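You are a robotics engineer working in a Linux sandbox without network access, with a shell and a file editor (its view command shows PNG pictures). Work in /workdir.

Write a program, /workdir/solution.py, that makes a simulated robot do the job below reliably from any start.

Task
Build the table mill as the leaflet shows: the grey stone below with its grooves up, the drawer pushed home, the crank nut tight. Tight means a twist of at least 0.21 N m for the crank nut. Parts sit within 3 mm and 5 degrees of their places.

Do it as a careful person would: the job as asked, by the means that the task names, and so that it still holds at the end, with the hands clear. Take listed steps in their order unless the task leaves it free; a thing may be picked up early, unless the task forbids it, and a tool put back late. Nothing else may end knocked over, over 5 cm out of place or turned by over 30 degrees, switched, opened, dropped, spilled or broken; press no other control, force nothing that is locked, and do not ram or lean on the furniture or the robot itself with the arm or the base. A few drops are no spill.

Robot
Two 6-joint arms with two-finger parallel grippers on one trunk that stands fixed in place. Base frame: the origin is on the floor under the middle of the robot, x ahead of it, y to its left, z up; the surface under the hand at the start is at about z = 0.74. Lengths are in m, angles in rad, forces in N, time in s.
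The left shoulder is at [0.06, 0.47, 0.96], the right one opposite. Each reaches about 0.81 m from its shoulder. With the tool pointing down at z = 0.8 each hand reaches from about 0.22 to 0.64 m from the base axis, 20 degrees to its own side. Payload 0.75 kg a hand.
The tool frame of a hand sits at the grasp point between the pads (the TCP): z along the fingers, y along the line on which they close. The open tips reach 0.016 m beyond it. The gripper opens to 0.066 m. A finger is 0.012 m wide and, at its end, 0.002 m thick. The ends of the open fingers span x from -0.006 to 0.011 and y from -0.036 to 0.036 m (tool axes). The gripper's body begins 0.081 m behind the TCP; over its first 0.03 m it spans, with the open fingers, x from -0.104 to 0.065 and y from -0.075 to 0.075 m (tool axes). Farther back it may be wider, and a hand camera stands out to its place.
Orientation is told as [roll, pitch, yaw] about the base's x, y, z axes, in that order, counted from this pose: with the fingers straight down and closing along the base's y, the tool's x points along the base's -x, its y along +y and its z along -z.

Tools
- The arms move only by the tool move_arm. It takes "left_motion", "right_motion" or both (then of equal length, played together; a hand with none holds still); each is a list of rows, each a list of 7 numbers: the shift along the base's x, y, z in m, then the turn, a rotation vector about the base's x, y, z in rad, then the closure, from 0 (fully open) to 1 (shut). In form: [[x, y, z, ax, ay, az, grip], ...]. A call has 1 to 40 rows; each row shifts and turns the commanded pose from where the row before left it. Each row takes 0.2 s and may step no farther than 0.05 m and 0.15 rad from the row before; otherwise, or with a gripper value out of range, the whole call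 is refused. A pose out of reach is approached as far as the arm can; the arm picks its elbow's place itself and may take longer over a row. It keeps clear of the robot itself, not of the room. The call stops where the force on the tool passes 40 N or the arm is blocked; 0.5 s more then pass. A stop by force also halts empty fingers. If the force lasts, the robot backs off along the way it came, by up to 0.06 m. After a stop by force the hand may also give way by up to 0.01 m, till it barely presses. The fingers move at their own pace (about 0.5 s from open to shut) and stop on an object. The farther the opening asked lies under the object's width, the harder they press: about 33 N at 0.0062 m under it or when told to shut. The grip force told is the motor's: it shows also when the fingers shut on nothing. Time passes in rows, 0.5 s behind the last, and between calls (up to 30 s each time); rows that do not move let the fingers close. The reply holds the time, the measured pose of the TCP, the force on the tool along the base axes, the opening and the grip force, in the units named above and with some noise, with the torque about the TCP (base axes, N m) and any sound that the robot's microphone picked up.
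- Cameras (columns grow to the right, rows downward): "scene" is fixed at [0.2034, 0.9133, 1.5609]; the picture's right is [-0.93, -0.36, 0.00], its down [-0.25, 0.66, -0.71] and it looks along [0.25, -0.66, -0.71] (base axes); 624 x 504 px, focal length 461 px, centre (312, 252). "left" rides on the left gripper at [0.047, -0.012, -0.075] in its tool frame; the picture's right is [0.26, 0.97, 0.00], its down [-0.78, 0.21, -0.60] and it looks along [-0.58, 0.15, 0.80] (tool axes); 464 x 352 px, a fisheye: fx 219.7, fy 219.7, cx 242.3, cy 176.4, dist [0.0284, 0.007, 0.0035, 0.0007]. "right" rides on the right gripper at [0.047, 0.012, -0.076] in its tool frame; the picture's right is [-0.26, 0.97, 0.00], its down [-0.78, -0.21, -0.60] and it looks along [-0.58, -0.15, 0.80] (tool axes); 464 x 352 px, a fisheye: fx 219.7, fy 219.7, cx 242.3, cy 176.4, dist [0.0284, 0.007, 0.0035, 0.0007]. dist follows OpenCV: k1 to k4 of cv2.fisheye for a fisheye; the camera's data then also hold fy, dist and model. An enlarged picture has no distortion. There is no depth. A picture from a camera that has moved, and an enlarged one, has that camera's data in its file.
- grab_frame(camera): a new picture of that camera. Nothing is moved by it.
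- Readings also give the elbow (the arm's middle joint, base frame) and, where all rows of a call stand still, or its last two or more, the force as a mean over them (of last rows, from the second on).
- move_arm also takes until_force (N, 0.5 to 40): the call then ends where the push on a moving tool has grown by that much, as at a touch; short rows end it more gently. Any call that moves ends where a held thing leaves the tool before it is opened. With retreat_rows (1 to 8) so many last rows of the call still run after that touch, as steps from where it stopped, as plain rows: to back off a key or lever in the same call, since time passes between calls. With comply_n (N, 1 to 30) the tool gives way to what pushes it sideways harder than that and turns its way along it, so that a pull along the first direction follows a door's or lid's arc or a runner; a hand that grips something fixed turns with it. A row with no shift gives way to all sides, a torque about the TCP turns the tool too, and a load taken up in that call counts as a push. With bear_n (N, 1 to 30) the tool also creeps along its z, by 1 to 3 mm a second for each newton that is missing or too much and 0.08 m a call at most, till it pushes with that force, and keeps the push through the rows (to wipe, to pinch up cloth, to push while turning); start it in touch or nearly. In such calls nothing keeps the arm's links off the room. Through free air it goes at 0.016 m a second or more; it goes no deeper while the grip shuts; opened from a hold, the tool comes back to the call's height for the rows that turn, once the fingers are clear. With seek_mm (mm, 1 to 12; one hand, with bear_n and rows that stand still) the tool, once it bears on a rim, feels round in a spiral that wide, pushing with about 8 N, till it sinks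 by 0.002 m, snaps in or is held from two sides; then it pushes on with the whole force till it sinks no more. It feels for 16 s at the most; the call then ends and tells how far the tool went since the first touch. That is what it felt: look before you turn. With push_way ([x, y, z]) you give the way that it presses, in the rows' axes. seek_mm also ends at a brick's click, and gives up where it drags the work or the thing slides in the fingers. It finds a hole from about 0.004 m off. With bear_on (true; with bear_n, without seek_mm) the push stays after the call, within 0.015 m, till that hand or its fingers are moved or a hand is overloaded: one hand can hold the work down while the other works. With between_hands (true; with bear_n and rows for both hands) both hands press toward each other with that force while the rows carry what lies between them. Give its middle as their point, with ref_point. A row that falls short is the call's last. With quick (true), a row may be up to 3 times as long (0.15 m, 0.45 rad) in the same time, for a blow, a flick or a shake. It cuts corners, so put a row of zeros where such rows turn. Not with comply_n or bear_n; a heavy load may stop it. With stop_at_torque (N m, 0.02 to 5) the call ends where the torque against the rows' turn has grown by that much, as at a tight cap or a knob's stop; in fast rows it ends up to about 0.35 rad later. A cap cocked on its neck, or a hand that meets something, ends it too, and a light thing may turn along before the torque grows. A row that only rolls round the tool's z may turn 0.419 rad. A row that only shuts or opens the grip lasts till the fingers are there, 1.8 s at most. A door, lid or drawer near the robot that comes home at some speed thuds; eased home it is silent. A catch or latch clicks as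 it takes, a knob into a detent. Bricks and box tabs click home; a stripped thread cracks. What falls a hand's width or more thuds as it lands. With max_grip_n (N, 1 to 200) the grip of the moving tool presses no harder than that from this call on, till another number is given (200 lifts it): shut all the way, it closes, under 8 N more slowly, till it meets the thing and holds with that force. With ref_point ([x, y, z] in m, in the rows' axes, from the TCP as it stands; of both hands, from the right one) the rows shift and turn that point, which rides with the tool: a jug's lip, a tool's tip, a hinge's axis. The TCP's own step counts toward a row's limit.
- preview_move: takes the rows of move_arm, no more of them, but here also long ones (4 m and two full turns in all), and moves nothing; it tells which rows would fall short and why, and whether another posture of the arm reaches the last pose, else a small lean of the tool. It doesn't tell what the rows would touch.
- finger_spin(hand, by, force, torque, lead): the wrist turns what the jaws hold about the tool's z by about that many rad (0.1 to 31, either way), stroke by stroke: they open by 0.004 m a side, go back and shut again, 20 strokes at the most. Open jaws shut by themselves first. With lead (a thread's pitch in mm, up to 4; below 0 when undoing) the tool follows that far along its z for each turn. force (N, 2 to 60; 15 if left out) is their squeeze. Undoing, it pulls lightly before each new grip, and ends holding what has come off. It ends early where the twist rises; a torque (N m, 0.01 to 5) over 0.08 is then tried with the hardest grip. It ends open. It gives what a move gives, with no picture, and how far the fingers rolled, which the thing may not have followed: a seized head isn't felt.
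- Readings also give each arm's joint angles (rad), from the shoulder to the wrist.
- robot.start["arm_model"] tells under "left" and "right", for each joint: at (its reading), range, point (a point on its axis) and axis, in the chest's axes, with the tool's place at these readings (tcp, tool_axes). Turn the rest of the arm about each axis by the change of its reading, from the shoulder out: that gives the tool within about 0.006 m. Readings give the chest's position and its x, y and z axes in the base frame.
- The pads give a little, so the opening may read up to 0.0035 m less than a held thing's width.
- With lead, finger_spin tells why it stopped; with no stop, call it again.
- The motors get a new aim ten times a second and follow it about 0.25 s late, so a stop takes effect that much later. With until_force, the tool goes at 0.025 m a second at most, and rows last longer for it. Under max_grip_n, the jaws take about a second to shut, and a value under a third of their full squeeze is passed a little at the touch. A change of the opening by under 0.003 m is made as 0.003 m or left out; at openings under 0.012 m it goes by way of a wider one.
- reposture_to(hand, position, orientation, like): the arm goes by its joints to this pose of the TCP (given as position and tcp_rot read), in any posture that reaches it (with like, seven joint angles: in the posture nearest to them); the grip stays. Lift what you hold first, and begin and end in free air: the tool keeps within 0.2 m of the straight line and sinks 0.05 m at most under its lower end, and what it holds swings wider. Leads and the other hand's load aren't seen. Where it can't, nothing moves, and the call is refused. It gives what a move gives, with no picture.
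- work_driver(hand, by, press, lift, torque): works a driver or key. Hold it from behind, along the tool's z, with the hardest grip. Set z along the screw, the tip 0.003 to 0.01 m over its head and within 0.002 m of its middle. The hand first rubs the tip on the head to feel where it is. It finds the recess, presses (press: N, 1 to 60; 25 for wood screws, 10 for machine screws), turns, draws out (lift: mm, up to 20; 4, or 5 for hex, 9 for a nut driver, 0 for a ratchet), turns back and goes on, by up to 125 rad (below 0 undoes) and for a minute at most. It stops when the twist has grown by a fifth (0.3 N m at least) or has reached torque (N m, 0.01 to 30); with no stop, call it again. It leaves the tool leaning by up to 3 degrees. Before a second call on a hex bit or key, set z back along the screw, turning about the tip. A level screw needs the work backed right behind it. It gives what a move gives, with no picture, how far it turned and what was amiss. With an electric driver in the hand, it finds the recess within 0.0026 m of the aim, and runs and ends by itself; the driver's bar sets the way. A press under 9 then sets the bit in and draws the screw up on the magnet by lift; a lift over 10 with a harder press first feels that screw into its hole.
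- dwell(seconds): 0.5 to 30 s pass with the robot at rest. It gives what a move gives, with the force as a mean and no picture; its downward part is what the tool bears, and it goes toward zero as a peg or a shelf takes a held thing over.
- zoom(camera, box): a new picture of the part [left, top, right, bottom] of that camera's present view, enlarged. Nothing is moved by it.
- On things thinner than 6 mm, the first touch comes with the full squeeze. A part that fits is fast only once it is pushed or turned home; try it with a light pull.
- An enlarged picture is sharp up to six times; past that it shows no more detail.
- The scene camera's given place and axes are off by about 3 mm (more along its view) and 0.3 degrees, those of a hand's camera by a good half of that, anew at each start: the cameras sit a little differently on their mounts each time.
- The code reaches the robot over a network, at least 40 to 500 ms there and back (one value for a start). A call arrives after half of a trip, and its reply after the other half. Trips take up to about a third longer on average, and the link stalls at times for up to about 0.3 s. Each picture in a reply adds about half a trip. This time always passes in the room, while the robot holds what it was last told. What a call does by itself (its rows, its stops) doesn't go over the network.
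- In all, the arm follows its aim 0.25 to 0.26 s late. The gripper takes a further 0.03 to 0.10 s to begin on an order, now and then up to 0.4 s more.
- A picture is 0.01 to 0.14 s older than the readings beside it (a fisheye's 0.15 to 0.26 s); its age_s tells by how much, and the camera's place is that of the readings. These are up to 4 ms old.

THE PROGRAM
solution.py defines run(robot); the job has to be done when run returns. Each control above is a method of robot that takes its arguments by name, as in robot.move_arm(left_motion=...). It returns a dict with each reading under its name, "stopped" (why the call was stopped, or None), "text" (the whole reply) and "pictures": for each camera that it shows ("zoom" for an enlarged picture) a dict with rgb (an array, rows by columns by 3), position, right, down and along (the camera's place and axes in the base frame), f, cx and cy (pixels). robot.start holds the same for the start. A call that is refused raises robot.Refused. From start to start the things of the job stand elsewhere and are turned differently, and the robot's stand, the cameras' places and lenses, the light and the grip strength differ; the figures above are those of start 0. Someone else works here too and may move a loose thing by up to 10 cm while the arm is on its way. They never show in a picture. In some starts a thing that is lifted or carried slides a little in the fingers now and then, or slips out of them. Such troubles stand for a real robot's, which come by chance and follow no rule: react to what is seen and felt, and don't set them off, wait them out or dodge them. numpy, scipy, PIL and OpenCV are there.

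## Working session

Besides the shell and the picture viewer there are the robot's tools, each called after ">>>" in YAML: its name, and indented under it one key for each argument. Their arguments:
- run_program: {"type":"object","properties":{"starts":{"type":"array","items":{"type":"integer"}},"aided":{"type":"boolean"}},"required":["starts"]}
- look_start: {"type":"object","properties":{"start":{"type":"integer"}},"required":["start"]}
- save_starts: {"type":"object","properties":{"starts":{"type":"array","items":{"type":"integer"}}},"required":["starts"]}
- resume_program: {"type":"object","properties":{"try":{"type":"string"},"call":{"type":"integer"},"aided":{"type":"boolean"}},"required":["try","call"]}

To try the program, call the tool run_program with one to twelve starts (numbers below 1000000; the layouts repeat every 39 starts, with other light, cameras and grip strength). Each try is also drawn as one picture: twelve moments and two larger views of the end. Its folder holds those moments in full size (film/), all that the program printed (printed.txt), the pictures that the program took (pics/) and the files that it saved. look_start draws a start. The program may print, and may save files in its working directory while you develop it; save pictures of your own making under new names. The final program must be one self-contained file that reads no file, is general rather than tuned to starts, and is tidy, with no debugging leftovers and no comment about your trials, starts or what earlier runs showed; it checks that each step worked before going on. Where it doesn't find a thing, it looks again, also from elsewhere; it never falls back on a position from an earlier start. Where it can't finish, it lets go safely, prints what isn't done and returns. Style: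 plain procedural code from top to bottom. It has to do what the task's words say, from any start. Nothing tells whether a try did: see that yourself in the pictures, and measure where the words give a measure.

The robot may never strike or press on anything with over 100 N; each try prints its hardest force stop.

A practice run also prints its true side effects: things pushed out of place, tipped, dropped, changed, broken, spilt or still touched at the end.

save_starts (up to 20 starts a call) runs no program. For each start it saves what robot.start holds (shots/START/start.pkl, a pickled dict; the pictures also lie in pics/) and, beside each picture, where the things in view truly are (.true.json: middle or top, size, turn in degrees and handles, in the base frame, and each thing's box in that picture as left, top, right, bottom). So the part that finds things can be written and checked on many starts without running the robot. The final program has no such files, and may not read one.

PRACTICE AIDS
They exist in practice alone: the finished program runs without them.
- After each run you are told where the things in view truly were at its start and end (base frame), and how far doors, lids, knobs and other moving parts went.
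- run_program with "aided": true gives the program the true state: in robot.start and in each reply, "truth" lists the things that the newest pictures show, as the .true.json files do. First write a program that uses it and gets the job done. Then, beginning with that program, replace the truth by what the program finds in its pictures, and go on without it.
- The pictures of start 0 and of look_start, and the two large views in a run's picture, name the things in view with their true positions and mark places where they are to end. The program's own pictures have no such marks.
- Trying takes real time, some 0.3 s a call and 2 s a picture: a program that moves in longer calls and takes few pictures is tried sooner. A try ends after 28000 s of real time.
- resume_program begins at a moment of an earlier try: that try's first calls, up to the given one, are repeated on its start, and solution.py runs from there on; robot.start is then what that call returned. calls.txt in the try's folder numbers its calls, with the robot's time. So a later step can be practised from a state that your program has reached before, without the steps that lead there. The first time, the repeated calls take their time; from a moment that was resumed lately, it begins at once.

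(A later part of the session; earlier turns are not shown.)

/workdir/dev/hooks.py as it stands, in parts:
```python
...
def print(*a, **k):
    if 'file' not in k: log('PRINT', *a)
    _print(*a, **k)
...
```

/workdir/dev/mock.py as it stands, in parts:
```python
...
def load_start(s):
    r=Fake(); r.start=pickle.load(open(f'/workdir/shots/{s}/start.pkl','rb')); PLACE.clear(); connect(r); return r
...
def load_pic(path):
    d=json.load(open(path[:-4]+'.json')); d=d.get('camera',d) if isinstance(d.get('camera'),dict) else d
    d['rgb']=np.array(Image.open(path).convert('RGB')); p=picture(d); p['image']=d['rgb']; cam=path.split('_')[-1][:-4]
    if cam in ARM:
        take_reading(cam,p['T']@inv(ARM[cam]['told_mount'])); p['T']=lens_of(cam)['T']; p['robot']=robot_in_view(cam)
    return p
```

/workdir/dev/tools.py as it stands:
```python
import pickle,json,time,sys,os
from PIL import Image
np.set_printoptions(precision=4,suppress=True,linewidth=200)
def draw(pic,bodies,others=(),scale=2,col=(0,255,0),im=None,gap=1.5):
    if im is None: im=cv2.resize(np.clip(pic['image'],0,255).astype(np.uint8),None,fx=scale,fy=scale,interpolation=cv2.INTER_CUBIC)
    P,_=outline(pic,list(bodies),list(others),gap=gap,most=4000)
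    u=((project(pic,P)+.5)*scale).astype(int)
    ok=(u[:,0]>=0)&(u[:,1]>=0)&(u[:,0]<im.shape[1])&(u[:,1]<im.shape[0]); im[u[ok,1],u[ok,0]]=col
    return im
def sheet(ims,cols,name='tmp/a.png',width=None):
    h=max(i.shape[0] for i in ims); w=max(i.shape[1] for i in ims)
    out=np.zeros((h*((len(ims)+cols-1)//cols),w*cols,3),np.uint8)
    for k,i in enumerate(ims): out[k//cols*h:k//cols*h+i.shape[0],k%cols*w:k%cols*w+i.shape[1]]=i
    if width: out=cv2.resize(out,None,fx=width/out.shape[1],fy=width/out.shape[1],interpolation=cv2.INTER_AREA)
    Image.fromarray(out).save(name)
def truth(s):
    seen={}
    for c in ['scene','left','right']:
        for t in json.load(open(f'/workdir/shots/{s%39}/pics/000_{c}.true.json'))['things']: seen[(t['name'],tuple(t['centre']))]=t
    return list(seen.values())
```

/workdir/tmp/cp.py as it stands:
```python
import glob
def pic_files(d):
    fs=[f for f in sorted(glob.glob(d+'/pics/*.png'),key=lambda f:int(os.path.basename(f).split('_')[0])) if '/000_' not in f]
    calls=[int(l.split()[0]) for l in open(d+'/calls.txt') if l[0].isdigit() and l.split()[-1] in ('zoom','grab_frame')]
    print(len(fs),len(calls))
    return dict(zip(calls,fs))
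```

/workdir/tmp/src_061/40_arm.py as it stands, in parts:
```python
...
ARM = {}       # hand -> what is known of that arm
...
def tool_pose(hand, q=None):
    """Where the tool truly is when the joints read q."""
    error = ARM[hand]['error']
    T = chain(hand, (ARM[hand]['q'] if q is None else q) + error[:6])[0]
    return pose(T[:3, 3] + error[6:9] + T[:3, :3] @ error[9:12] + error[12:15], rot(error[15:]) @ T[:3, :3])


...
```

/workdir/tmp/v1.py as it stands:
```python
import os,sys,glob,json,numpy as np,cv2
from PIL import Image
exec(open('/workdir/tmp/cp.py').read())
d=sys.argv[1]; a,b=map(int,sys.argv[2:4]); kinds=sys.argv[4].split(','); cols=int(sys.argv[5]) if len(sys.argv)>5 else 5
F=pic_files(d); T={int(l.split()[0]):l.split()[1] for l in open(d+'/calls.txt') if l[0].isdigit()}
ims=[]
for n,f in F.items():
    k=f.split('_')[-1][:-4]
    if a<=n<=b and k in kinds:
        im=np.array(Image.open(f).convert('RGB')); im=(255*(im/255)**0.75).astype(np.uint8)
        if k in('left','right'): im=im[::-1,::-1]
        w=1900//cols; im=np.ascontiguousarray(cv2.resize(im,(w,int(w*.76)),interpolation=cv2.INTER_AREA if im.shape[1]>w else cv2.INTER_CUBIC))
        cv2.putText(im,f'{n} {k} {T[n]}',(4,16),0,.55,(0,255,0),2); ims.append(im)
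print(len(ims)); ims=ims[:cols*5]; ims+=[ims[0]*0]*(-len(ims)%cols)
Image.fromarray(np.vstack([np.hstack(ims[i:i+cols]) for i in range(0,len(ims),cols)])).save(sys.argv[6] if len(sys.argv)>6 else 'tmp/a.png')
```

```bash
cd /workdir; cat src/30_vision.py; sed -n 1,150p src/40_arm.py
```

```text
# ---------------------------------------------------------------- pictures and rays

def picture(data):
    """A picture with its camera's pose, its colour gradients, and the gain that turns these into contrasts."""
    R = np.array([data['right'], data['down'], data['along']], float).T
    image = cv2.GaussianBlur(data['rgb'].astype(np.float32), (0, 0), 0.8)
    light = cv2.GaussianBlur(image.mean(2), (0, 0), 3)
    valid = np.ones(light.shape, np.uint8)
    dist = data['dist'] if data.get('model') == 'fisheye' else None
    if dist is not None:
        v, u = np.indices(light.shape)
        valid = (np.hypot(u - data['cx'], v - data['cy']) < 1.08 * data['f']).astype(np.uint8)
    valid = cv2.erode(valid, np.ones((7, 7)), borderType=cv2.BORDER_CONSTANT, borderValue=0)
    gx, gy = [np.round(16 * cv2.Sobel(image, -1, *axis)).astype(np.int16) for axis in ((1, 0), (0, 1))]
    return dict(T=pose(data['position'], Rotation.from_matrix(R).as_matrix()), f=data['f'], dist=dist, maps={},
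                c=np.array([data['cx'], data['cy']]) - 0.5, valid=valid, gain=valid / (128 * (light + 30)), robot=[],
                gx=gx, gy=gy)


def project(pic, points):
    X = (points - pic['T'][:3, 3]) @ pic['T'][:3, :3]
    if pic['dist'] is None:
        return X[..., :2] / np.maximum(X[..., 2:], 1e-4) * pic['f'] + pic['c']
    r = np.maximum(np.hypot(X[..., 0], X[..., 1]), 1e-9)
    a = np.arctan2(r, X[..., 2])
    a = a * np.polyval(np.r_[pic['dist'][::-1], 1], a * a)
    return X[..., :2] * (a / r * pic['f'])[..., None] + pic['c']


def nearest_pixels(pic, u):
    h, w = pic['valid'].shape
    return np.clip(u[..., 1] + 0.5, 0, h - 1).astype(int), np.clip(u[..., 0] + 0.5, 0, w - 1).astype(int)


def in_view(pic, points):
    return pic['valid'][nearest_pixels(pic, project(pic, points))] > 0


def hidden(eye, points, bodies, slack=0.5 * MM):
    """Which points lie behind one of the bodies, (mesh, pose) pairs, as seen from eye."""
    out = np.zeros(len(points), bool)
    rays = points - eye
    length = norm(rays)
    rays = rays / length[:, None]
    for m, T in bodies:
        to = apply(T, m['centre']) - eye
        along = np.clip(rays @ to, 0, length)
        near = np.nonzero(~out & (norm(rays * along[:, None] - to) < m['radius']))[0]
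        if len(near):
            corners = (apply(T, m['V']) - eye)[m['F']]
            a, b, c = corners.transpose(1, 0, 2)
            walls = np.array([np.cross(b, c), np.cross(c, a), np.cross(a, b)])
            volume = (walls[0] * a).sum(1)
            front = volume < -1e-14
            walls = (walls[:, front] / volume[front, None]).astype(np.float32)
            ends = (rays[near] * (length[near, None] - slack)).astype(np.float32)
            u, v, w = ends @ walls[0].T, ends @ walls[1].T, ends @ walls[2].T
            out[near] = ((u >= 0) & (v >= 0) & (w >= 0) & (u + v + w > 1)).any(1)
    return out


def outline(pic, bodies, others, gap=3.0, most=700):
    """Points on the edges of the bodies that the picture shows, with the edges' directions."""
    eye = pic['T'][:3, 3]
    starts, ends = [], []
    for m, T in bodies:
        front = ((apply(inv(T), eye) - m['V'][m['F'][:, 0]]) * m['N']).sum(1)[m['sides']] > 0
        E = m['E'][(m['drawn'] & front.any(1)) | (front[:, 0] != front[:, 1])]
        starts.append(apply(T, m['V'][E[:, 0]]))
        ends.append(apply(T, m['V'][E[:, 1]]))
    a, b = np.concatenate(starts), np.concatenate(ends)
    total = np.r_[0, np.cumsum(norm(unit(a - eye) - unit(b - eye)) * pic['f'] + 1e-9)]
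    at = np.arange(0.5, total[-1], max(gap, total[-1] / (5 * most)))
    k = np.searchsorted(total, at) - 1
    points = a[k] + (b - a)[k] * ((at - total[k]) / (total[k + 1] - total[k]))[:, None]
    seen = np.nonzero(in_view(pic, points))[0]
    seen = seen[~hidden(eye, points[seen], pic['robot'] + others + bodies)]
    if len(seen) > most:
        seen = seen[np.linspace(0, len(seen) - 1, most).astype(int)]
    return points[seen], unit(b - a)[k[seen]]


def linearise(pic, points, along, centre):
    """Pixels, edge normals, and the pixels' change under a small motion about centre."""
    u = project(pic, points)
    J = np.stack([(project(pic, points + e * 1e-5) - u) / 1e-5 for e in np.eye(3)], -1)
    t = unit((J @ along[:, :, None])[..., 0])
    return u, np.c_[-t[:, 1], t[:, 0]], np.concatenate([J, np.cross((points - centre)[:, None], J)], -1)


def edge_peaks(pic, u, n, reach):
    """Offsets and strengths of the picture's edges along the normals."""
    s = np.arange(-reach - 1, reach + 2)
    at = (u[:, None] + s[:, None] * n[:, None]).astype(np.float32)
    gx, gy = [cv2.remap(pic[k], at, None, cv2.INTER_CUBIC, borderMode=cv2.BORDER_REPLICATE) for k in ('gx', 'gy')]
    nx, ny = n[:, 0, None, None], n[:, 1, None, None]
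    across, along = norm(gx * nx + gy * ny), norm(gy * nx - gx * ny)
    left, mid, right = across[:, :-2], across[:, 1:-1], across[:, 2:]
    peak = (mid > left) & (mid >= right)
    offset = s[1:-1] + np.where(peak, 0.5 * (left - right) / np.minimum(left - 2 * mid + right, -1e-6), 0)
    g = np.maximum(mid - 1.5 * along[:, 1:-1], 0) * pic['gain'][nearest_pixels(pic, at[:, 1:-1])]
    return offset, peak * g * g / (g * g + 0.045 ** 2)


def edge_maps(pic, spread):
    """For eight edge directions, how near each pixel is to such an edge (in hundredths)."""
    if spread not in pic['maps']:
        maps = []
        size = 2 * int(2 * spread) + 1
        gx, gy = pic['gx'].astype(np.float32), pic['gy'].astype(np.float32)
        for a in np.arange(8) * np.pi / 8:
            c, s = float(np.cos(a)), float(np.sin(a))
            g = np.maximum(norm(gx * c + gy * s) - 1.2 * norm(gy * c - gx * s), 0) * pic['gain']
            g = (g * g / (g * g + 0.05 ** 2)).astype(np.float32)
            wide = cv2.dilate(g, cv2.getStructuringElement(cv2.MORPH_ELLIPSE, (size // 2 | 1, size // 2 | 1)))
            wide = cv2.GaussianBlur(wide, (0, 0), spread / 2)
            near = (wide - 0.6 * cv2.GaussianBlur(wide, (0, 0), 3 * spread + 3)) * pic['valid']
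            maps.append(np.round(100 * near).astype(np.int8))
        pic['maps'][spread] = np.array(maps)
    return pic['maps'][spread]


def edge_votes(pic, u, n, spread):
    """The mean of the edge maps over pixels u (..., points, 2) for edges with normals n."""
    k = np.round(np.arctan2(n[:, 1], n[:, 0]) / (np.pi / 8)).astype(int) % 8
    return edge_maps(pic, spread)[(k, *nearest_pixels(pic, u))].mean(-1) / 100


# ---------------------------------------------------------------- fitting models to pictures

def spread_of(shift, turn):
    """A prior as a matrix whose columns are standard deviations of the motion."""
    return np.diag(np.r_[np.broadcast_to(shift, 3), np.broadcast_to(turn, 3)].astype(float))


def rough_guesses(pic, bodies, others, centre, prior, count):
    """The likeliest motions of the bodies within the prior, by random search on the edge maps."""
    points, along = outline(pic, bodies, others, most=260)
    if len(points) < 12:
        return []
    u, n, J = linearise(pic, points, along, centre)
    J = (J @ prior).astype(np.float32)
    size, axes = np.linalg.eigh(np.einsum('nij,nik->jk', J, J) / len(u))
    size = np.sqrt(np.maximum(size, 1e-9))
    if size.max() < 1.5:
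        return []
    rng = np.random.default_rng(0)
    z = rng.normal(size=(2500, prior.shape[1])) * 1.2
    for spread in (5, 3, 3, 2, 2):
        at = u + (z.astype(np.float32) @ J.reshape(-1, J.shape[2]).T).reshape(len(z), -1, 2)
        z = z[np.argsort(0.002 * (z * z).sum(1) - edge_votes(pic, at, n, spread))]
        best = []
        far = np.ones(len(z), bool)
        while far.any() and len(best) < 16:
            best.append(z[far.argmax()])
            far &= norm((z - best[-1]) @ axes * size) > spread
        best = np.array(best)
        noise = rng.normal(size=(70, *best.shape)) * np.minimum(0.4 * spread / size, 0.7) @ axes.T
        z = np.r_[best, (best + noise).reshape(-1, best.shape[1])]
    return list(best[:count])


def refine(pics, bodies, others, centre, prior, z, widths, most=700):
    """Draws the bodies' edges onto the pictures' edges. z is the motion in units of the prior."""
    fit = dict(motion=np.eye(4), score=0.0, count=0, support=0.0, info=np.zeros((6, 6)), z=z)
    for width in widths:
        motion = twist(prior @ z, centre)
        moved = [(m, motion @ T) for m, T in bodies]
        rows, offsets, strengths = [], [], []
        for pic in pics:
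            points, along = outline(pic, moved, others, most=most)
            if len(points):
                u, n, J = linearise(pic, points, along, apply(motion, centre))
                offset, strength = edge_peaks(pic, u, n, int(2.5 * width + 2))
                rows.append((n[:, None] @ J)[:, 0])
                offsets.append(offset)
                strengths.append(strength)
        if sum(map(len, rows)) < 8:
            return fit
        J, offset, strength = np.concatenate(rows), np.concatenate(offsets), np.concatenate(strengths)
        A = J @ prior
        step = np.zeros(len(z))
        for sigma in np.geomspace(width, max(0.6 * width, 0.6), 6):
            w = strength * np.exp(-0.5 * ((offset - (A @ step)[:, None]) / sigma) ** 2)
            total = w.sum(1)
            target = (w * offset).sum(1) / (total + 1e-9)
            weight = total / (total + 0.25) / (4 * sigma * sigma)
            H = A.T @ (A * weight[:, None]) + np.eye(len(z))
            step = np.linalg.solve(H, A.T @ (weight * target) - z)
        z = z + step
        match = (strength * np.exp(-0.5 * (offset - (A @ step)[:, None]) ** 2)).max(1)
        fit = dict(motion=twist(prior @ z, centre), score=match.mean(), count=len(J), support=match.sum(),
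                   info=J.T @ (J * weight[:, None]), z=z)
    return fit


def merit(fit):
    return fit['score'] * fit['count'] / (fit['count'] + 15) - 0.002 * fit['z'] @ fit['z']


def align(pics, bodies, others, centre, prior, enough=1.0):
    """The common motion of the bodies that makes them agree best with the pictures.
    The search goes farther afield unless the nearest fit scores enough."""
    fits = [refine(pics, bodies, others, centre, prior, np.zeros(prior.shape[1]), widths, 300)
            for widths in ((4, 2, 1.2), (1.5, 1.2))]
    if max(fit['score'] for fit in fits) < enough:
        for pic in pics:
            fits += [refine(pics, bodies, others, centre, prior, z, (2.5, 1.2), 300)
                     for z in rough_guesses(pic, bodies, others, centre, prior, 4 - len(pics) // 2)]
    return refine(pics, bodies, others, centre, prior, max(fits, key=merit)['z'], (1.5, 1.0))


# ---------------------------------------------------------------- the arms

UPPER_ARM, FOREARM, HAND_LENGTH, ELBOW_BEND = 0.3058, 0.3000, 0.1997, 0.1960
LEAST_BEND = 0.27
FULL_OPENING = 0.066
TOOL_DOWN = np.diag([-1.0, 1.0, -1.0])
OTHER = dict(left='right', right='left')
JOINT_ENDS = np.array([[-3.0, -1.78, 0.45, -3.0, 0.03, -3.0], [3.0, 1.21, 3.05, 3.0, 2.18, 3.0]])
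FRICTION = np.array([3.8, 11.0, 5.0, 2.5, 1.8, 3.0]) * 1e-3    # how far a joint trails its aim, rad
DROOP = np.array([[0, 48, 0, 0, 0, 0], [0, 20, 38, 54, 54, 0]]) * 1e-3    # per lever of elbow and of hand, rad / m
SPRING = 450                                                   # of the tool, up and down, N / m
PACE = 0.005                                                   # a row's step near things, m

# What separates the true tool from its reading: six joint offsets, a shift of the arm, a shift of the tool, and a
# remainder (shift, turn) that holds only near the present posture.
ERROR_SPREAD = np.r_[0.010, 0.015, 0.015, [0.04] * 3, [0.008] * 3, [0.002] * 3, [0.0009] * 3, [0.003] * 3]

ARM = {}       # hand -> what is known of that arm
PLACE = {}     # name of a thing -> its pose
RIG = {}       # the robot, the scene camera, and how far the job has got


class Setback(Exception):
    """A step did not go as meant, and has to be planned anew."""


class Slip(Setback):
    """The fingers lost what they gripped."""


def pointing(az, tilt, roll):
    """The tool's axes with its fingers tilted from straight down toward that heading, and rolled; in degrees."""
    return rot_z(az * DEG) @ rot_y(-tilt * DEG) @ TOOL_DOWN @ rot_z(roll * DEG)


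def chain(hand, q):
    """The tool's pose, and the joints' places and axes, at joint angles q."""
    shoulder = ARM[hand]['shoulder']
    waist = rot_z(q[0])
    elbow = shoulder + waist @ rot_y(q[1] + ELBOW_BEND)[:, 2] * UPPER_ARM
    forearm = waist @ rot_y(q[1] + q[2])
    wrist = elbow + forearm[:, 2] * FOREARM
    rolled = forearm @ rot_z(q[3])
    R = rolled @ rot_y(q[4]) @ rot_z(q[5])
    return (pose(wrist + R[:, 2] * HAND_LENGTH, R), np.array([shoulder, shoulder, elbow, wrist, wrist, wrist]),
            np.array([UP, waist[:, 1], waist[:, 1], forearm[:, 2], rolled[:, 1], R[:, 2]]))


def solve(hand, p, R, least_bend=0.0):
    """Joint angles for (arrays of) tool positions and orientations; out of reach, the arm is stretched that far."""
    w = p - R[..., 2] * HAND_LENGTH - ARM[hand]['shoulder']
    waist = np.arctan2(w[..., 1], w[..., 0])
    cosine = ((w * w).sum(-1) - UPPER_ARM ** 2 - FOREARM ** 2) / (2 * UPPER_ARM * FOREARM)
    elbow = np.arccos(np.clip(cosine, -1, np.cos(least_bend)))
    upper = (np.arctan2(np.hypot(w[..., 0], w[..., 1]), w[..., 2])
             - np.arctan2(FOREARM * np.sin(elbow), UPPER_ARM + FOREARM * np.cos(elbow)))
    c, s = np.cos(waist)[..., None], np.sin(waist)[..., None]
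    out, y = c * R[..., 0, :] + s * R[..., 1, :], c * R[..., 1, :] - s * R[..., 0, :]
    c, s = np.cos(upper + elbow)[..., None], np.sin(upper + elbow)[..., None]
    x, z = c * out - s * R[..., 2, :], s * out + c * R[..., 2, :]
    return np.stack([waist, upper - ELBOW_BEND, elbow + ELBOW_BEND, np.arctan2(y[..., 2], x[..., 2]),
                     np.arccos(np.clip(z[..., 2], -1, 1)), np.arctan2(z[..., 1], -z[..., 0])], -1)


def jacobian(hand, q, point):
    _, places, axes = chain(hand, q)
    return np.c_[np.cross(axes, point - places), axes].T


def droop(hand, q):
    """How far the joints give way under the arm's own weight."""
    T, places, axes = chain(hand, q)
    weights = np.array([places[2], apply(T, -HAND_LENGTH / 2 * UP)])
    return (DROOP * np.cross(axes, weights[:, None] - places)[..., 2]).sum(0)


def tool_pose(hand, q=None):
    """Where the tool truly is when the joints read q."""
    error = ARM[hand]['error']
    T = chain(hand, (ARM[hand]['q'] if q is None else q) + error[:6])[0]
    return pose(T[:3, 3] + error[6:9] + T[:3, :3] @ error[9:12] + error[12:15], rot(error[15:]) @ T[:3, :3])


def joints_for(hand, T):
    """What the joints read when the tool is truly at T (one pose or an array of them)."""
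    error = ARM[hand]['error']
    R = rot(-error[15:]) @ T[..., :3, :3]
    return solve(hand, T[..., :3, 3] - error[6:9] - R @ error[9:12] - error[12:15], R) - error[:6]


def hand_bodies(T, width, camera=True):
    fingers = [(m, T @ pose([0, side * width / 2, 0])) for side in (1, -1) for m in FINGER[side]]
    return fingers + [(PALM, T)] + [(CAMERA_MOUNT, T)] * camera


def link_bodies(hand, q):
    q = q + ARM[hand]['error'][:6]
    shoulder, elbow = chain(hand, q)[1][1:3] + ARM[hand]['error'][6:9]
    return [(UPPER_LINK, pose(shoulder, rot_z(q[0]) @ rot_y(q[1]))),
            (FORE_LINK, pose(elbow, rot_z(q[0]) @ rot_y(q[1] + q[2])))]


def arm_bodies(hand, q=None):
    q = ARM[hand]['q'] if q is None else q
    return hand_bodies(tool_pose(hand, q), ARM[hand]['width']) + link_bodies(hand, q)


def carry_along(hand):
    if ARM[hand]['held']:
        PLACE[ARM[hand]['held']] = tool_pose(hand) @ ARM[hand]['in_hand']


def take_reading(hand, T):
    """Notes the tool's read pose. The error's remainder fades with the way that the arm has gone."""
    arm = ARM[hand]
    q = solve(hand, T[:3, 3], T[:3, :3])
    way = norm(q - arm['q'])
    keep = np.r_[np.ones(12), np.full(6, np.exp(-way / 0.7 - min(10 * way, 0.06)))]
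    arm['error'] = arm['error'] * keep
    arm['doubt'] = arm['doubt'] * np.outer(keep, keep) + np.diag((1 - keep ** 2) * ERROR_SPREAD ** 2)
    arm['q'] = q
    carry_along(hand)


def read_pose(reply, hand):
    turn = Rotation.from_euler('xyz', reply[hand + '_tcp_rot']).as_matrix()
    return pose(reply[hand + '_position'], turn @ TOOL_DOWN)


def note(reply):
    for hand, arm in ARM.items():
        take_reading(hand, read_pose(reply, hand))
        arm['width'] = reply[hand + '_width']
        force = reply.get(hand + '_mean force', reply[hand + '_wrist_force'])
        arm['wrench'] = np.r_[force, reply[hand + '_ft_torque']]


def connect(robot):
    RIG.update(robot=robot, scene=picture(robot.start['pictures']['scene']), mounted=[], tight=False, lost={},
               friction=[], whim=0.0)
    for hand in OTHER:
        T = read_pose(robot.start, hand)
        lens = picture(robot.start['pictures'][hand])
        ARM[hand] = dict(shoulder=np.add(robot.start['chest position'], robot.start['arm_model'][hand]['point'][1]),
                         error=np.zeros(18), doubt=np.diag(ERROR_SPREAD ** 2), slack=np.zeros(6), grip=0.0, held=None,
                         lens=lens, told_mount=inv(T) @ lens['T'], mount=inv(T) @ lens['T'])
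        ARM[hand]['q'] = ARM[hand]['aim'] = solve(hand, T[:3, 3], T[:3, :3])
    note(robot.start)
```

```bash
cd /workdir; export OMP_NUM_THREADS=1 OPENBLAS_NUM_THREADS=1; cat dev/env2.py | head -30; cat runs/061_start233/printed.txt | head -30; cat > tmp/v2.py <<'E'
exec(open('/workdir/dev/mock.py').read())
exec(open('/workdir/tmp/cp.py').read())
np.set_printoptions(precision=1, suppress=True, linewidth=200)
d=sys.argv[1]; load_start(int(sys.argv[2])); F=pic_files(d)
for n,f in F.items():
    if int(sys.argv[3])<=n<=int(sys.argv[4]) and f.endswith('left.png'):
        p=load_pic(f); T=tool_pose('left'); print(n, T[:3,3]*1e3, 'z',T[:3,2].round(2)*100,'x',T[:3,0].round(2)*100, ARM['left']['q']*57.3)
E
python3 tmp/v2.py runs/061_start233 38 165 400; python3 tmp/v1.py runs/061_start233 186 290 zoom 7 tmp/a.png
```

```text
import glob,os
for _f in sorted(glob.glob(os.environ.get('SRC','/workdir/src')+'/*.py'))+['/workdir/dev/tools.py']: exec(compile(open(_f).read(),_f,'exec'))
Trying anew: the left arm stopped in row 7 (left hand): the force on the tool passed its limit at 47 N (the readings are from after the stop).
Trying anew: there is no place to put the spindle down.
Trying anew: there is no place to put the spindle down.
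Trying anew: there is no place to put the spindle down.
Trying anew: there is no place to put the spindle down.
Trying anew: there is no place to put the spindle down.
Trying anew: there is no place to put the spindle down.
Trying anew: there is no place to put the spindle down.
Trying anew: there is no place to put the spindle down.
Not done: spindle, rynd, runner, case, damsel, leg1, leg2, leg3, leg4, frame, hopper, crank, lid, nut, tightening.
269 269
167 [358.2 522.5 860.3] z [-24.  -7. -97.] x [-93. -26.  25.] [ 11.   11.7 117.2  -1.7  65.6  -3.9]
173 [354.8 520.2 831.9] z [-24.  -7. -97.] x [-93. -26.  25.] [ 10.7  14.8 119.5  -1.8  60.1  -3.8]
182 [355.5 520.3 859.1] z [-27.  -8. -96.] x [-93. -25.  28.] [ 10.7  12.4 116.8  -1.6  67.   -3.9]
187 [526.9 153.7 927.7] z [ 26.   6. -96.] x [93. 27. 26.] [-38.3  38.3  59.1  12.4  73.4 123.2]
194 [523.4 154.7 893.6] z [ 28.   6. -96.] x [92. 26. 29.] [-38.7  38.1  66.3  14.   65.5 121.3]
205 [522.9 153.7 870.1] z [ 28.   6. -96.] x [93. 25. 28.] [-38.8  39.7  68.   14.3  62.5 120.8]
213 [524.4 154.5 857.1] z [ 30.   7. -95.] x [91. 26. 30.] [-39.1  40.5  69.5  16.1  59.9 118.1]
219 [523.2 153.5 857. ] z [ 33.   8. -94.] x [90. 26. 34.] [-39.9  39.8  71.2  18.7  58.1 116. ]
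225 [523.2 153.5 856.7] z [ 34.   8. -94.] x [90. 26. 35.] [-40.   39.6  71.8  19.1  57.5 115.3]
231 [522.9 153.5 856.6] z [ 35.   7. -94.] x [90. 26. 35.] [-40.1  39.3  72.4  19.5  56.8 114.8]
241 [523.8 149.6 895.8] z [ 34.   8. -94.] x [90. 26. 35.] [-40.3  37.7  67.3  18.2  63.9 117.5]
251 [522.8 154.8 869.9] z [ 36.   7. -93.] x [89. 27. 36.] [-40.   37.7  72.8  19.4  57.3 114.8]
258 [523.2 154.4 857. ] z [ 35.   8. -93.] x [90. 27. 36.] [-40.   39.2  72.6  19.8  56.7 114.4]
264 [523.4 153.9 860. ] z [ 34.   8. -94.] x [90. 27. 35.] [-40.1  39.4  71.6  19.7  58.  114.4]
270 [523.4 153.4 860. ] z [ 34.   8. -94.] x [90. 26. 35.] [-40.1  39.4  71.5  19.3  57.9 115.2]
276 [523.4 153.3 860. ] z [ 34.   8. -94.] x [90. 26. 35.] [-40.1  39.4  71.5  19.4  57.9 115. ]
286 [523.4 152.  898.4] z [ 34.   7. -94.] x [90. 26. 34.] [-39.9  36.9  68.3  17.5  63.2 117.8]
298 [523.  155.1 872.3] z [ 35.   5. -93.] x [90. 26. 36.] [-39.7  37.2  73.1  18.7  56.9 116. ]
307 [523.  154.2 856.8] z [ 35.   7. -93.] x [89. 27. 36.] [-40.   38.9  73.3  19.7  55.8 114. ]
313 [522.5 152.7 857. ] z [ 34.   7. -94.] x [90. 25. 35.] [-39.9  39.3  72.3  18.8  56.9 116.1]
319 [523.3 152.9 858.3] z [ 32.   5. -95.] x [91. 27. 32.] [-39.4  39.3  71.6  17.   57.4 116.9]
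325 [523.6 153.  858.2] z [ 32.   5. -94.] x [90. 28. 33.] [-39.4  39.4  71.5  17.1  57.4 116.1]
335 [523.9 152.2 897.4] z [ 31.   4. -95.] x [92. 26. 31.] [-38.9  36.9  68.   14.4  63.1 120.4]
348 [523.8 153.6 880.7] z [ 35.   0. -94.] x [90. 27. 34.] [-38.9  35.6  74.3  16.   54.9 117.7]
356 [523.6 150.3 900.7] z [ 33.   7. -94.] x [91. 25. 34.] [-40.   37.2  67.2  17.1  64.2 119.1]
368 [520.8 152.6 880.3] z [ 37.   4. -93.] x [90. 25. 37.] [-40.   35.8  74.2  18.9  55.9 116.3]
377 [516.8 152.4 862. ] z [ 35.   6. -93.] x [90. 26. 35.] [-40.4  37.6  74.4  19.3  55.8 114.7]
383 [521.7 153.6 856.5] z [ 36.   6. -93.] x [89. 27. 37.] [-40.1  38.2  74.7  20.   54.1 114. ]
394 [518.7 154.1 847.7] z [ 66.  11. -74.] x [70. 27. 66.] [-46.   36.1  88.8  54.5  42.9  78.5]
269 269
28
```

View /workdir/tmp/a.png

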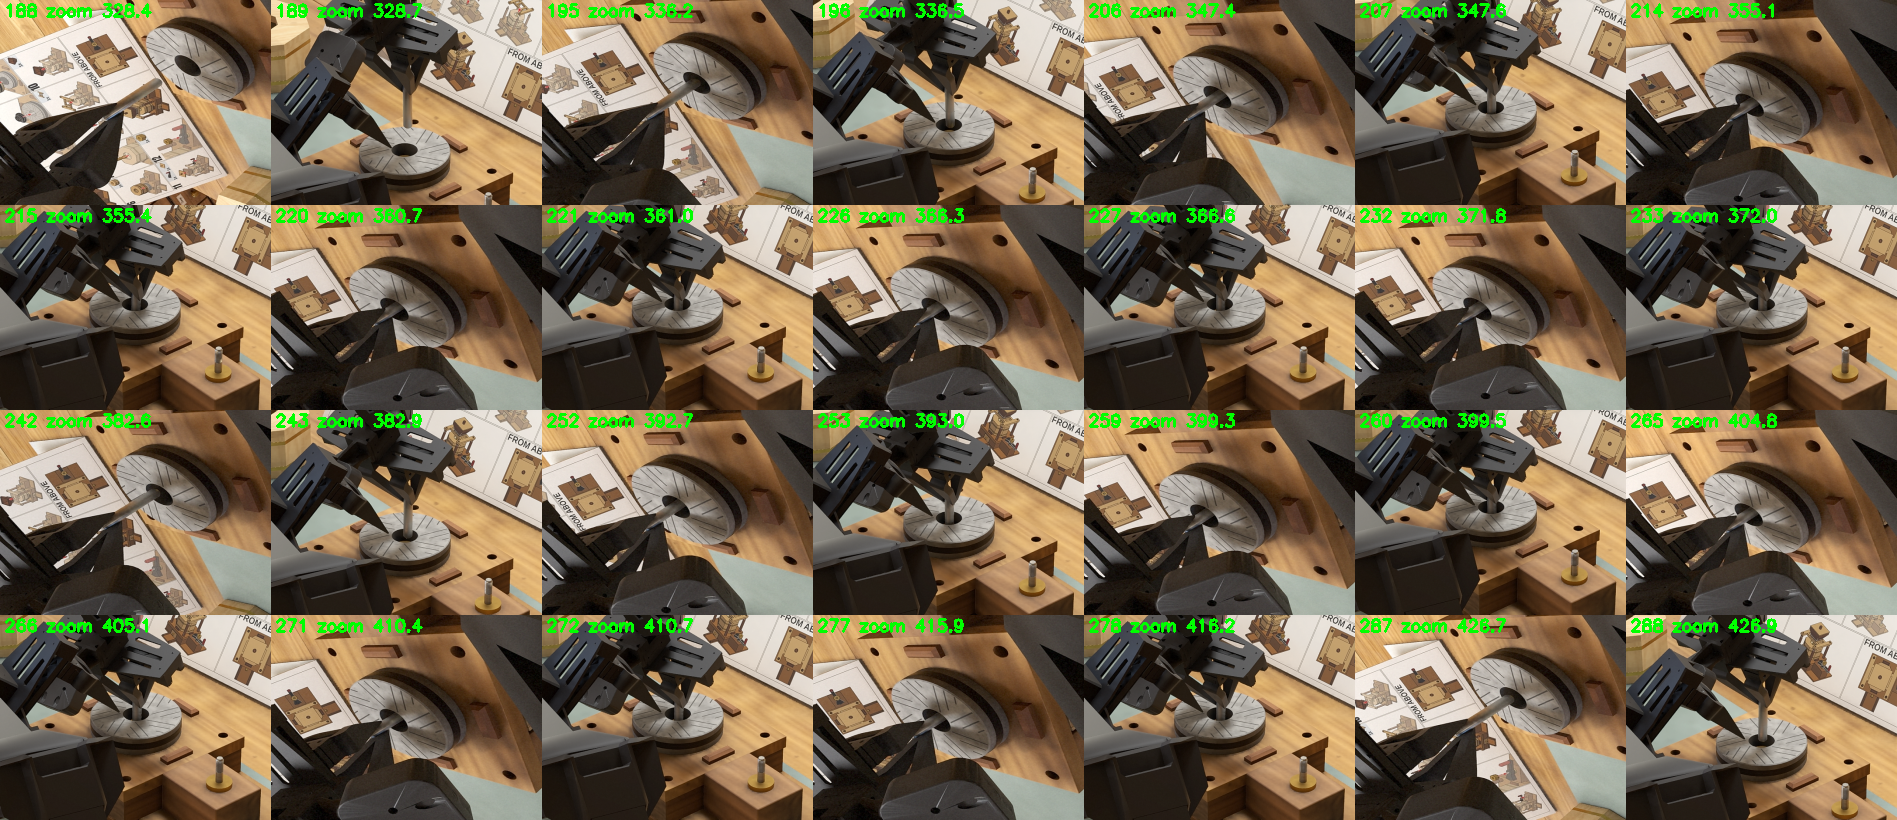

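```bash
cd /workdir; export OMP_NUM_THREADS=1 OPENBLAS_NUM_THREADS=1; grep -n -A16 "^def rests\|^def laid\|^def resting\|^def lying_prior" src/55_find.py; cat runs/061_start226/printed.txt; cat tmp/t2.py; python3 - <<'E'
exec(open('/workdir/dev/mock.py').read())
exec(open('/workdir/tmp/cp.py').read())
np.set_printoptions(precision=1, suppress=True, linewidth=200)
d='runs/061_start226'; load_start(31); F=pic_files(d)
for n,f in F.items():
    h=f.split('_')[-1][:-4]
    if 230<=n<=560 and h in ARM:
        p=load_pic(f); T=tool_pose(h); print(n, h, T[:3,3]*1e3, 'z',T[:3,2].round(2)*100,'x',T[:3,0].round(2)*100)
E
```

```text
21:def rests(name):
22-    """The orientations in which a thing can lie on a level top, the upright one first."""
23-    m = MESH[kind(name)]
24-    planes = ConvexHull(m['V']).equations
25-    feet = m['mass_centre'] - planes[:, :3] * (planes @ np.r_[m['mass_centre'], 1])[:, None]
26-    steady = (feet @ planes[:, :3].T + planes[:, 3]).max(1) < 1e-6
27-    downs = [-UP]
28-    for down in planes[steady, :3]:
29-        if (twins(name)[:, :3, :3] @ down @ np.transpose(downs)).max() < np.cos(15 * DEG):
30-            downs.append(down)
31-    return [turn_between(unit(down + [1e-6, 0, 0]), -UP) for down in downs]
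32-
33-
34:def laid(m, R, spots):
35-    """Poses of a thing that lies over the spots: on the mat, on the table, or tipped over the mat's edge."""
36-    V = (m['V'] - m['mass_centre']) @ R.T
37-    height = -V[:, 2].min()
38-    out = beyond_mat(spots)
39-    foot = norm(out)[:, None] + unit(out) @ V[V[:, 2] < 3 * MM - height].T
40-    off = norm(out) > 0
41-    tipped = off & (foot.min(1) < 0)
42-    angle = tipped * np.arcsin((MAT_TOP - TABLE_TOP) / np.maximum(foot.max(1), 0.02))
43-    tip = Rotation.from_rotvec(np.cross(UP, unit(out)) * angle[:, None]).as_matrix()
44-    T = np.tile(np.eye(4), (len(spots), 1, 1))
45-    T[:, :3, :3] = tip @ R
46-    T[:, :3, 3] = spots - out + (tip @ (out + height * UP - R @ m['mass_centre'])[..., None])[..., 0]
47-    T[off & ~tipped, 2, 3] -= MAT_TOP - TABLE_TOP
48-    return T
49-
50-
51:def resting(name):
52-    """A loose part's pose, raised if it was measured as sunk into the mat. A round one that lies on its side is
53-    rolled so that the fingers can close on it level."""
54-    T = PLACE[name]
55-    if FOLD[kind(name)] == ROUND and abs(T[2, 2]) < 0.5:
56-        T = T @ pose(R=rot_z(heading(T[2, :2])))
57-    V = apply(T, MESH[kind(name)]['V'])
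58-    depths = np.where(norm(beyond_mat(V)) > 0, TABLE_TOP, MAT_TOP) - V[:, 2]
59-    return shifted(T, depths[depths < 5 * MM].max(initial=0) * UP)
60-
61-
62-def mill_heights(spots, reach):
63-    """How high over the mat the mill is, at most, within that reach of each spot."""
64-    points = np.concatenate([apply(T, dots(m, 8 * MM)) for m, T in bodies_of(['base'] + RIG['mounted'])])
65-    near = cKDTree(points[:, :2]).query_ball_point(spots[:, :2], reach)
66-    return np.array([points[i, 2].max(initial=MAT_TOP) for i in near]) - MAT_TOP
67-
--
101:def lying_prior(name, T, shift=3 * MM):
102-    """How far a thing that lies near T may be from it."""
103-    m = MESH[kind(name)]
104-    V = apply(T, m['V'])
105-    uneven = norm(beyond_mat(V)).max() > 0.4 * m['radius'] or lean(T) > 0.2 and V[:, 2].min() > MAT_TOP + 5 * MM
106-    tilt, height = (0.12, 3 * MM) if uneven else (0.04, 1.5 * MM) if lean(T) > 0.2 else (0.01, 1 * MM)
107-    yaw = 0 if FOLD[kind(name)] == ROUND and lean(T) < 0.1 else shift / m['radius']
108-    return spread_of([shift, shift, height], [tilt, tilt, yaw])
109-
110-
111-def shows(pic, point):
112-    eye = pic['T'][:3, 3]
113-    sharp = norm(point - eye) < 0.0018 * pic['f']
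114-    return in_view(pic, point) and sharp and not hidden(eye, point[None], pic['robot'])[0]
115-
116-
117-def judged(name, T, pics):
Trying anew: the spindle is not to be made out in the left hand.
Trying anew: the spindle had to be laid down again.
Trying anew: the spindle has moved.
Trying anew: the spindle had to be laid down again.
Trying anew: the spindle had to be laid down again.
Trying anew: the spindle had to be laid down again.
Trying anew: the spindle had to be laid down again.
Trying anew: the spindle had to be laid down again.
Trying anew: the spindle had to be laid down again.
Not done: spindle, rynd, runner, case, damsel, leg1, leg2, leg3, leg4, frame, hopper, crank, lid, nut, tightening.
exec(open('dev/mock.py').read())
def tl(T): return round(np.degrees(np.arccos(-T[2,2])))
only=[a for a in sys.argv[1:] if not a.isdigit()]
for s in [int(a) for a in sys.argv[1:] if a.isdigit()]:
    load_start(s); PLACE.update(true_places(s)); out=[]
    for name,(_,rise,_) in STEPS.items():
        if name not in PLACE: continue
        seat=seat_of(name); seats=seat@twins(name); t=time.time(); rise=rise*MM+.02
        if not only or kind(name) in only:
            cost,tk=plan_fetching(name,seats,rise); txt=f'{name}:{cost:.1f}'
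            if tk:
                h=tk['hand']; txt+=f" {h[0]}{tl(PLACE[name]@tk['G'])}"; hold=inv(tk['G']),tk['width']
                c,p=plan_setting(h,name,seats,rise,hold)
                if c>12:
                    c,p=plan_passing(h,name,finishing(name,seats,rise),hold)
                    if p and 'taking' in p: txt+=f" >H{tl(seat@p['taking']['G'])}"
                    elif p: txt+=f" >S{(p['seat'][:2,3]*1e3).round().astype(int)}"
            out.append(txt+(f' ({time.time()-t:.0f}s)' if time.time()-t>4 else ''))
        PLACE[name]=seat if name!='drawer' else seat@pose([.069,0,0])
    if not only or 'strokes' in only:
        t=time.time()
        try:
            r=plan_strokes(); out.append(f"strokes {r[0][0]} tilt {tl(r[1])} az {np.degrees(heading(r[1][:3,2])):.0f} camz {r[1][2,0]:.2f} ({time.time()-t:.0f}s)")
        except Setback as e: out.append(str(e))
    print(s,' | '.join(out),flush=True)
235 235
237 left [517.2 156.9 880.6] z [ 20.  -3. -98.] x [94. 30. 18.]
242 left [517.9 156.7 896.1] z [ 14.  -4. -99.] x [95. 30. 12.]
252 left [518.7 158.  880.1] z [ 20.  -4. -98.] x [94. 30. 18.]
258 left [516.8 157.4 895.1] z [ 18.  -2. -98.] x [94. 31. 16.]
271 left [517.6 156.7 880. ] z [ 23.  -2. -97.] x [93. 31. 21.]
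277 left [516.  153.9 895.7] z [ 17.  -2. -99.] x [94. 31. 15.]
291 left [491.7 147.1 866.8] z [ 17.  -1. -99.] x [95. 28. 16.]
296 left [501.3 146.9 869.8] z [ 12.  15. -98.] x [94. 30. 16.]
309 left [501.9 146.3 948.5] z [ 12.  15. -98.] x [94. 30. 16.]
323 left [ 361.6   54.7 1044.9] z [ 10. -92. -39.] x [  9. -38.  92.]
370 left [542.6 349.5 826.9] z [ 14. -53. -84.] x [ 26. -80.  54.]
395 left [543.  358.2 825.2] z [ 25. -53. -81.] x [ 47. -66.  58.]
399 left [542.1 354.2 795.9] z [ 25. -50. -83.] x [ 47. -69.  56.]
412 left [544.7 350.9 825.2] z [ 24. -50. -83.] x [ 47. -69.  55.]
461 left [341.6 -43.7 829.3] z [ -5. -51. -86.] x [  1. -86.  51.]
466 left [340.7 -52.8 798.9] z [ -7. -51. -86.] x [ -2. -86.  51.]
478 left [339.7 -56.1 827.8] z [ -8. -50. -86.] x [ -3. -86.  50.]
528 left [346.1 -45.4 829.7] z [-19. -49. -85.] x [-25. -82.  52.]
533 left [342.  -51.2 799.5] z [-21. -48. -85.] x [-26. -81.  52.]
542 left [340.9 -57.8 828.3] z [-23. -46. -86.] x [-26. -82.  51.]
```

```bash
cd /workdir; python3 tmp/v1.py runs/061_start226 255 420 left,right,zoom 8 tmp/a.png
```

```text
235 235
56
```

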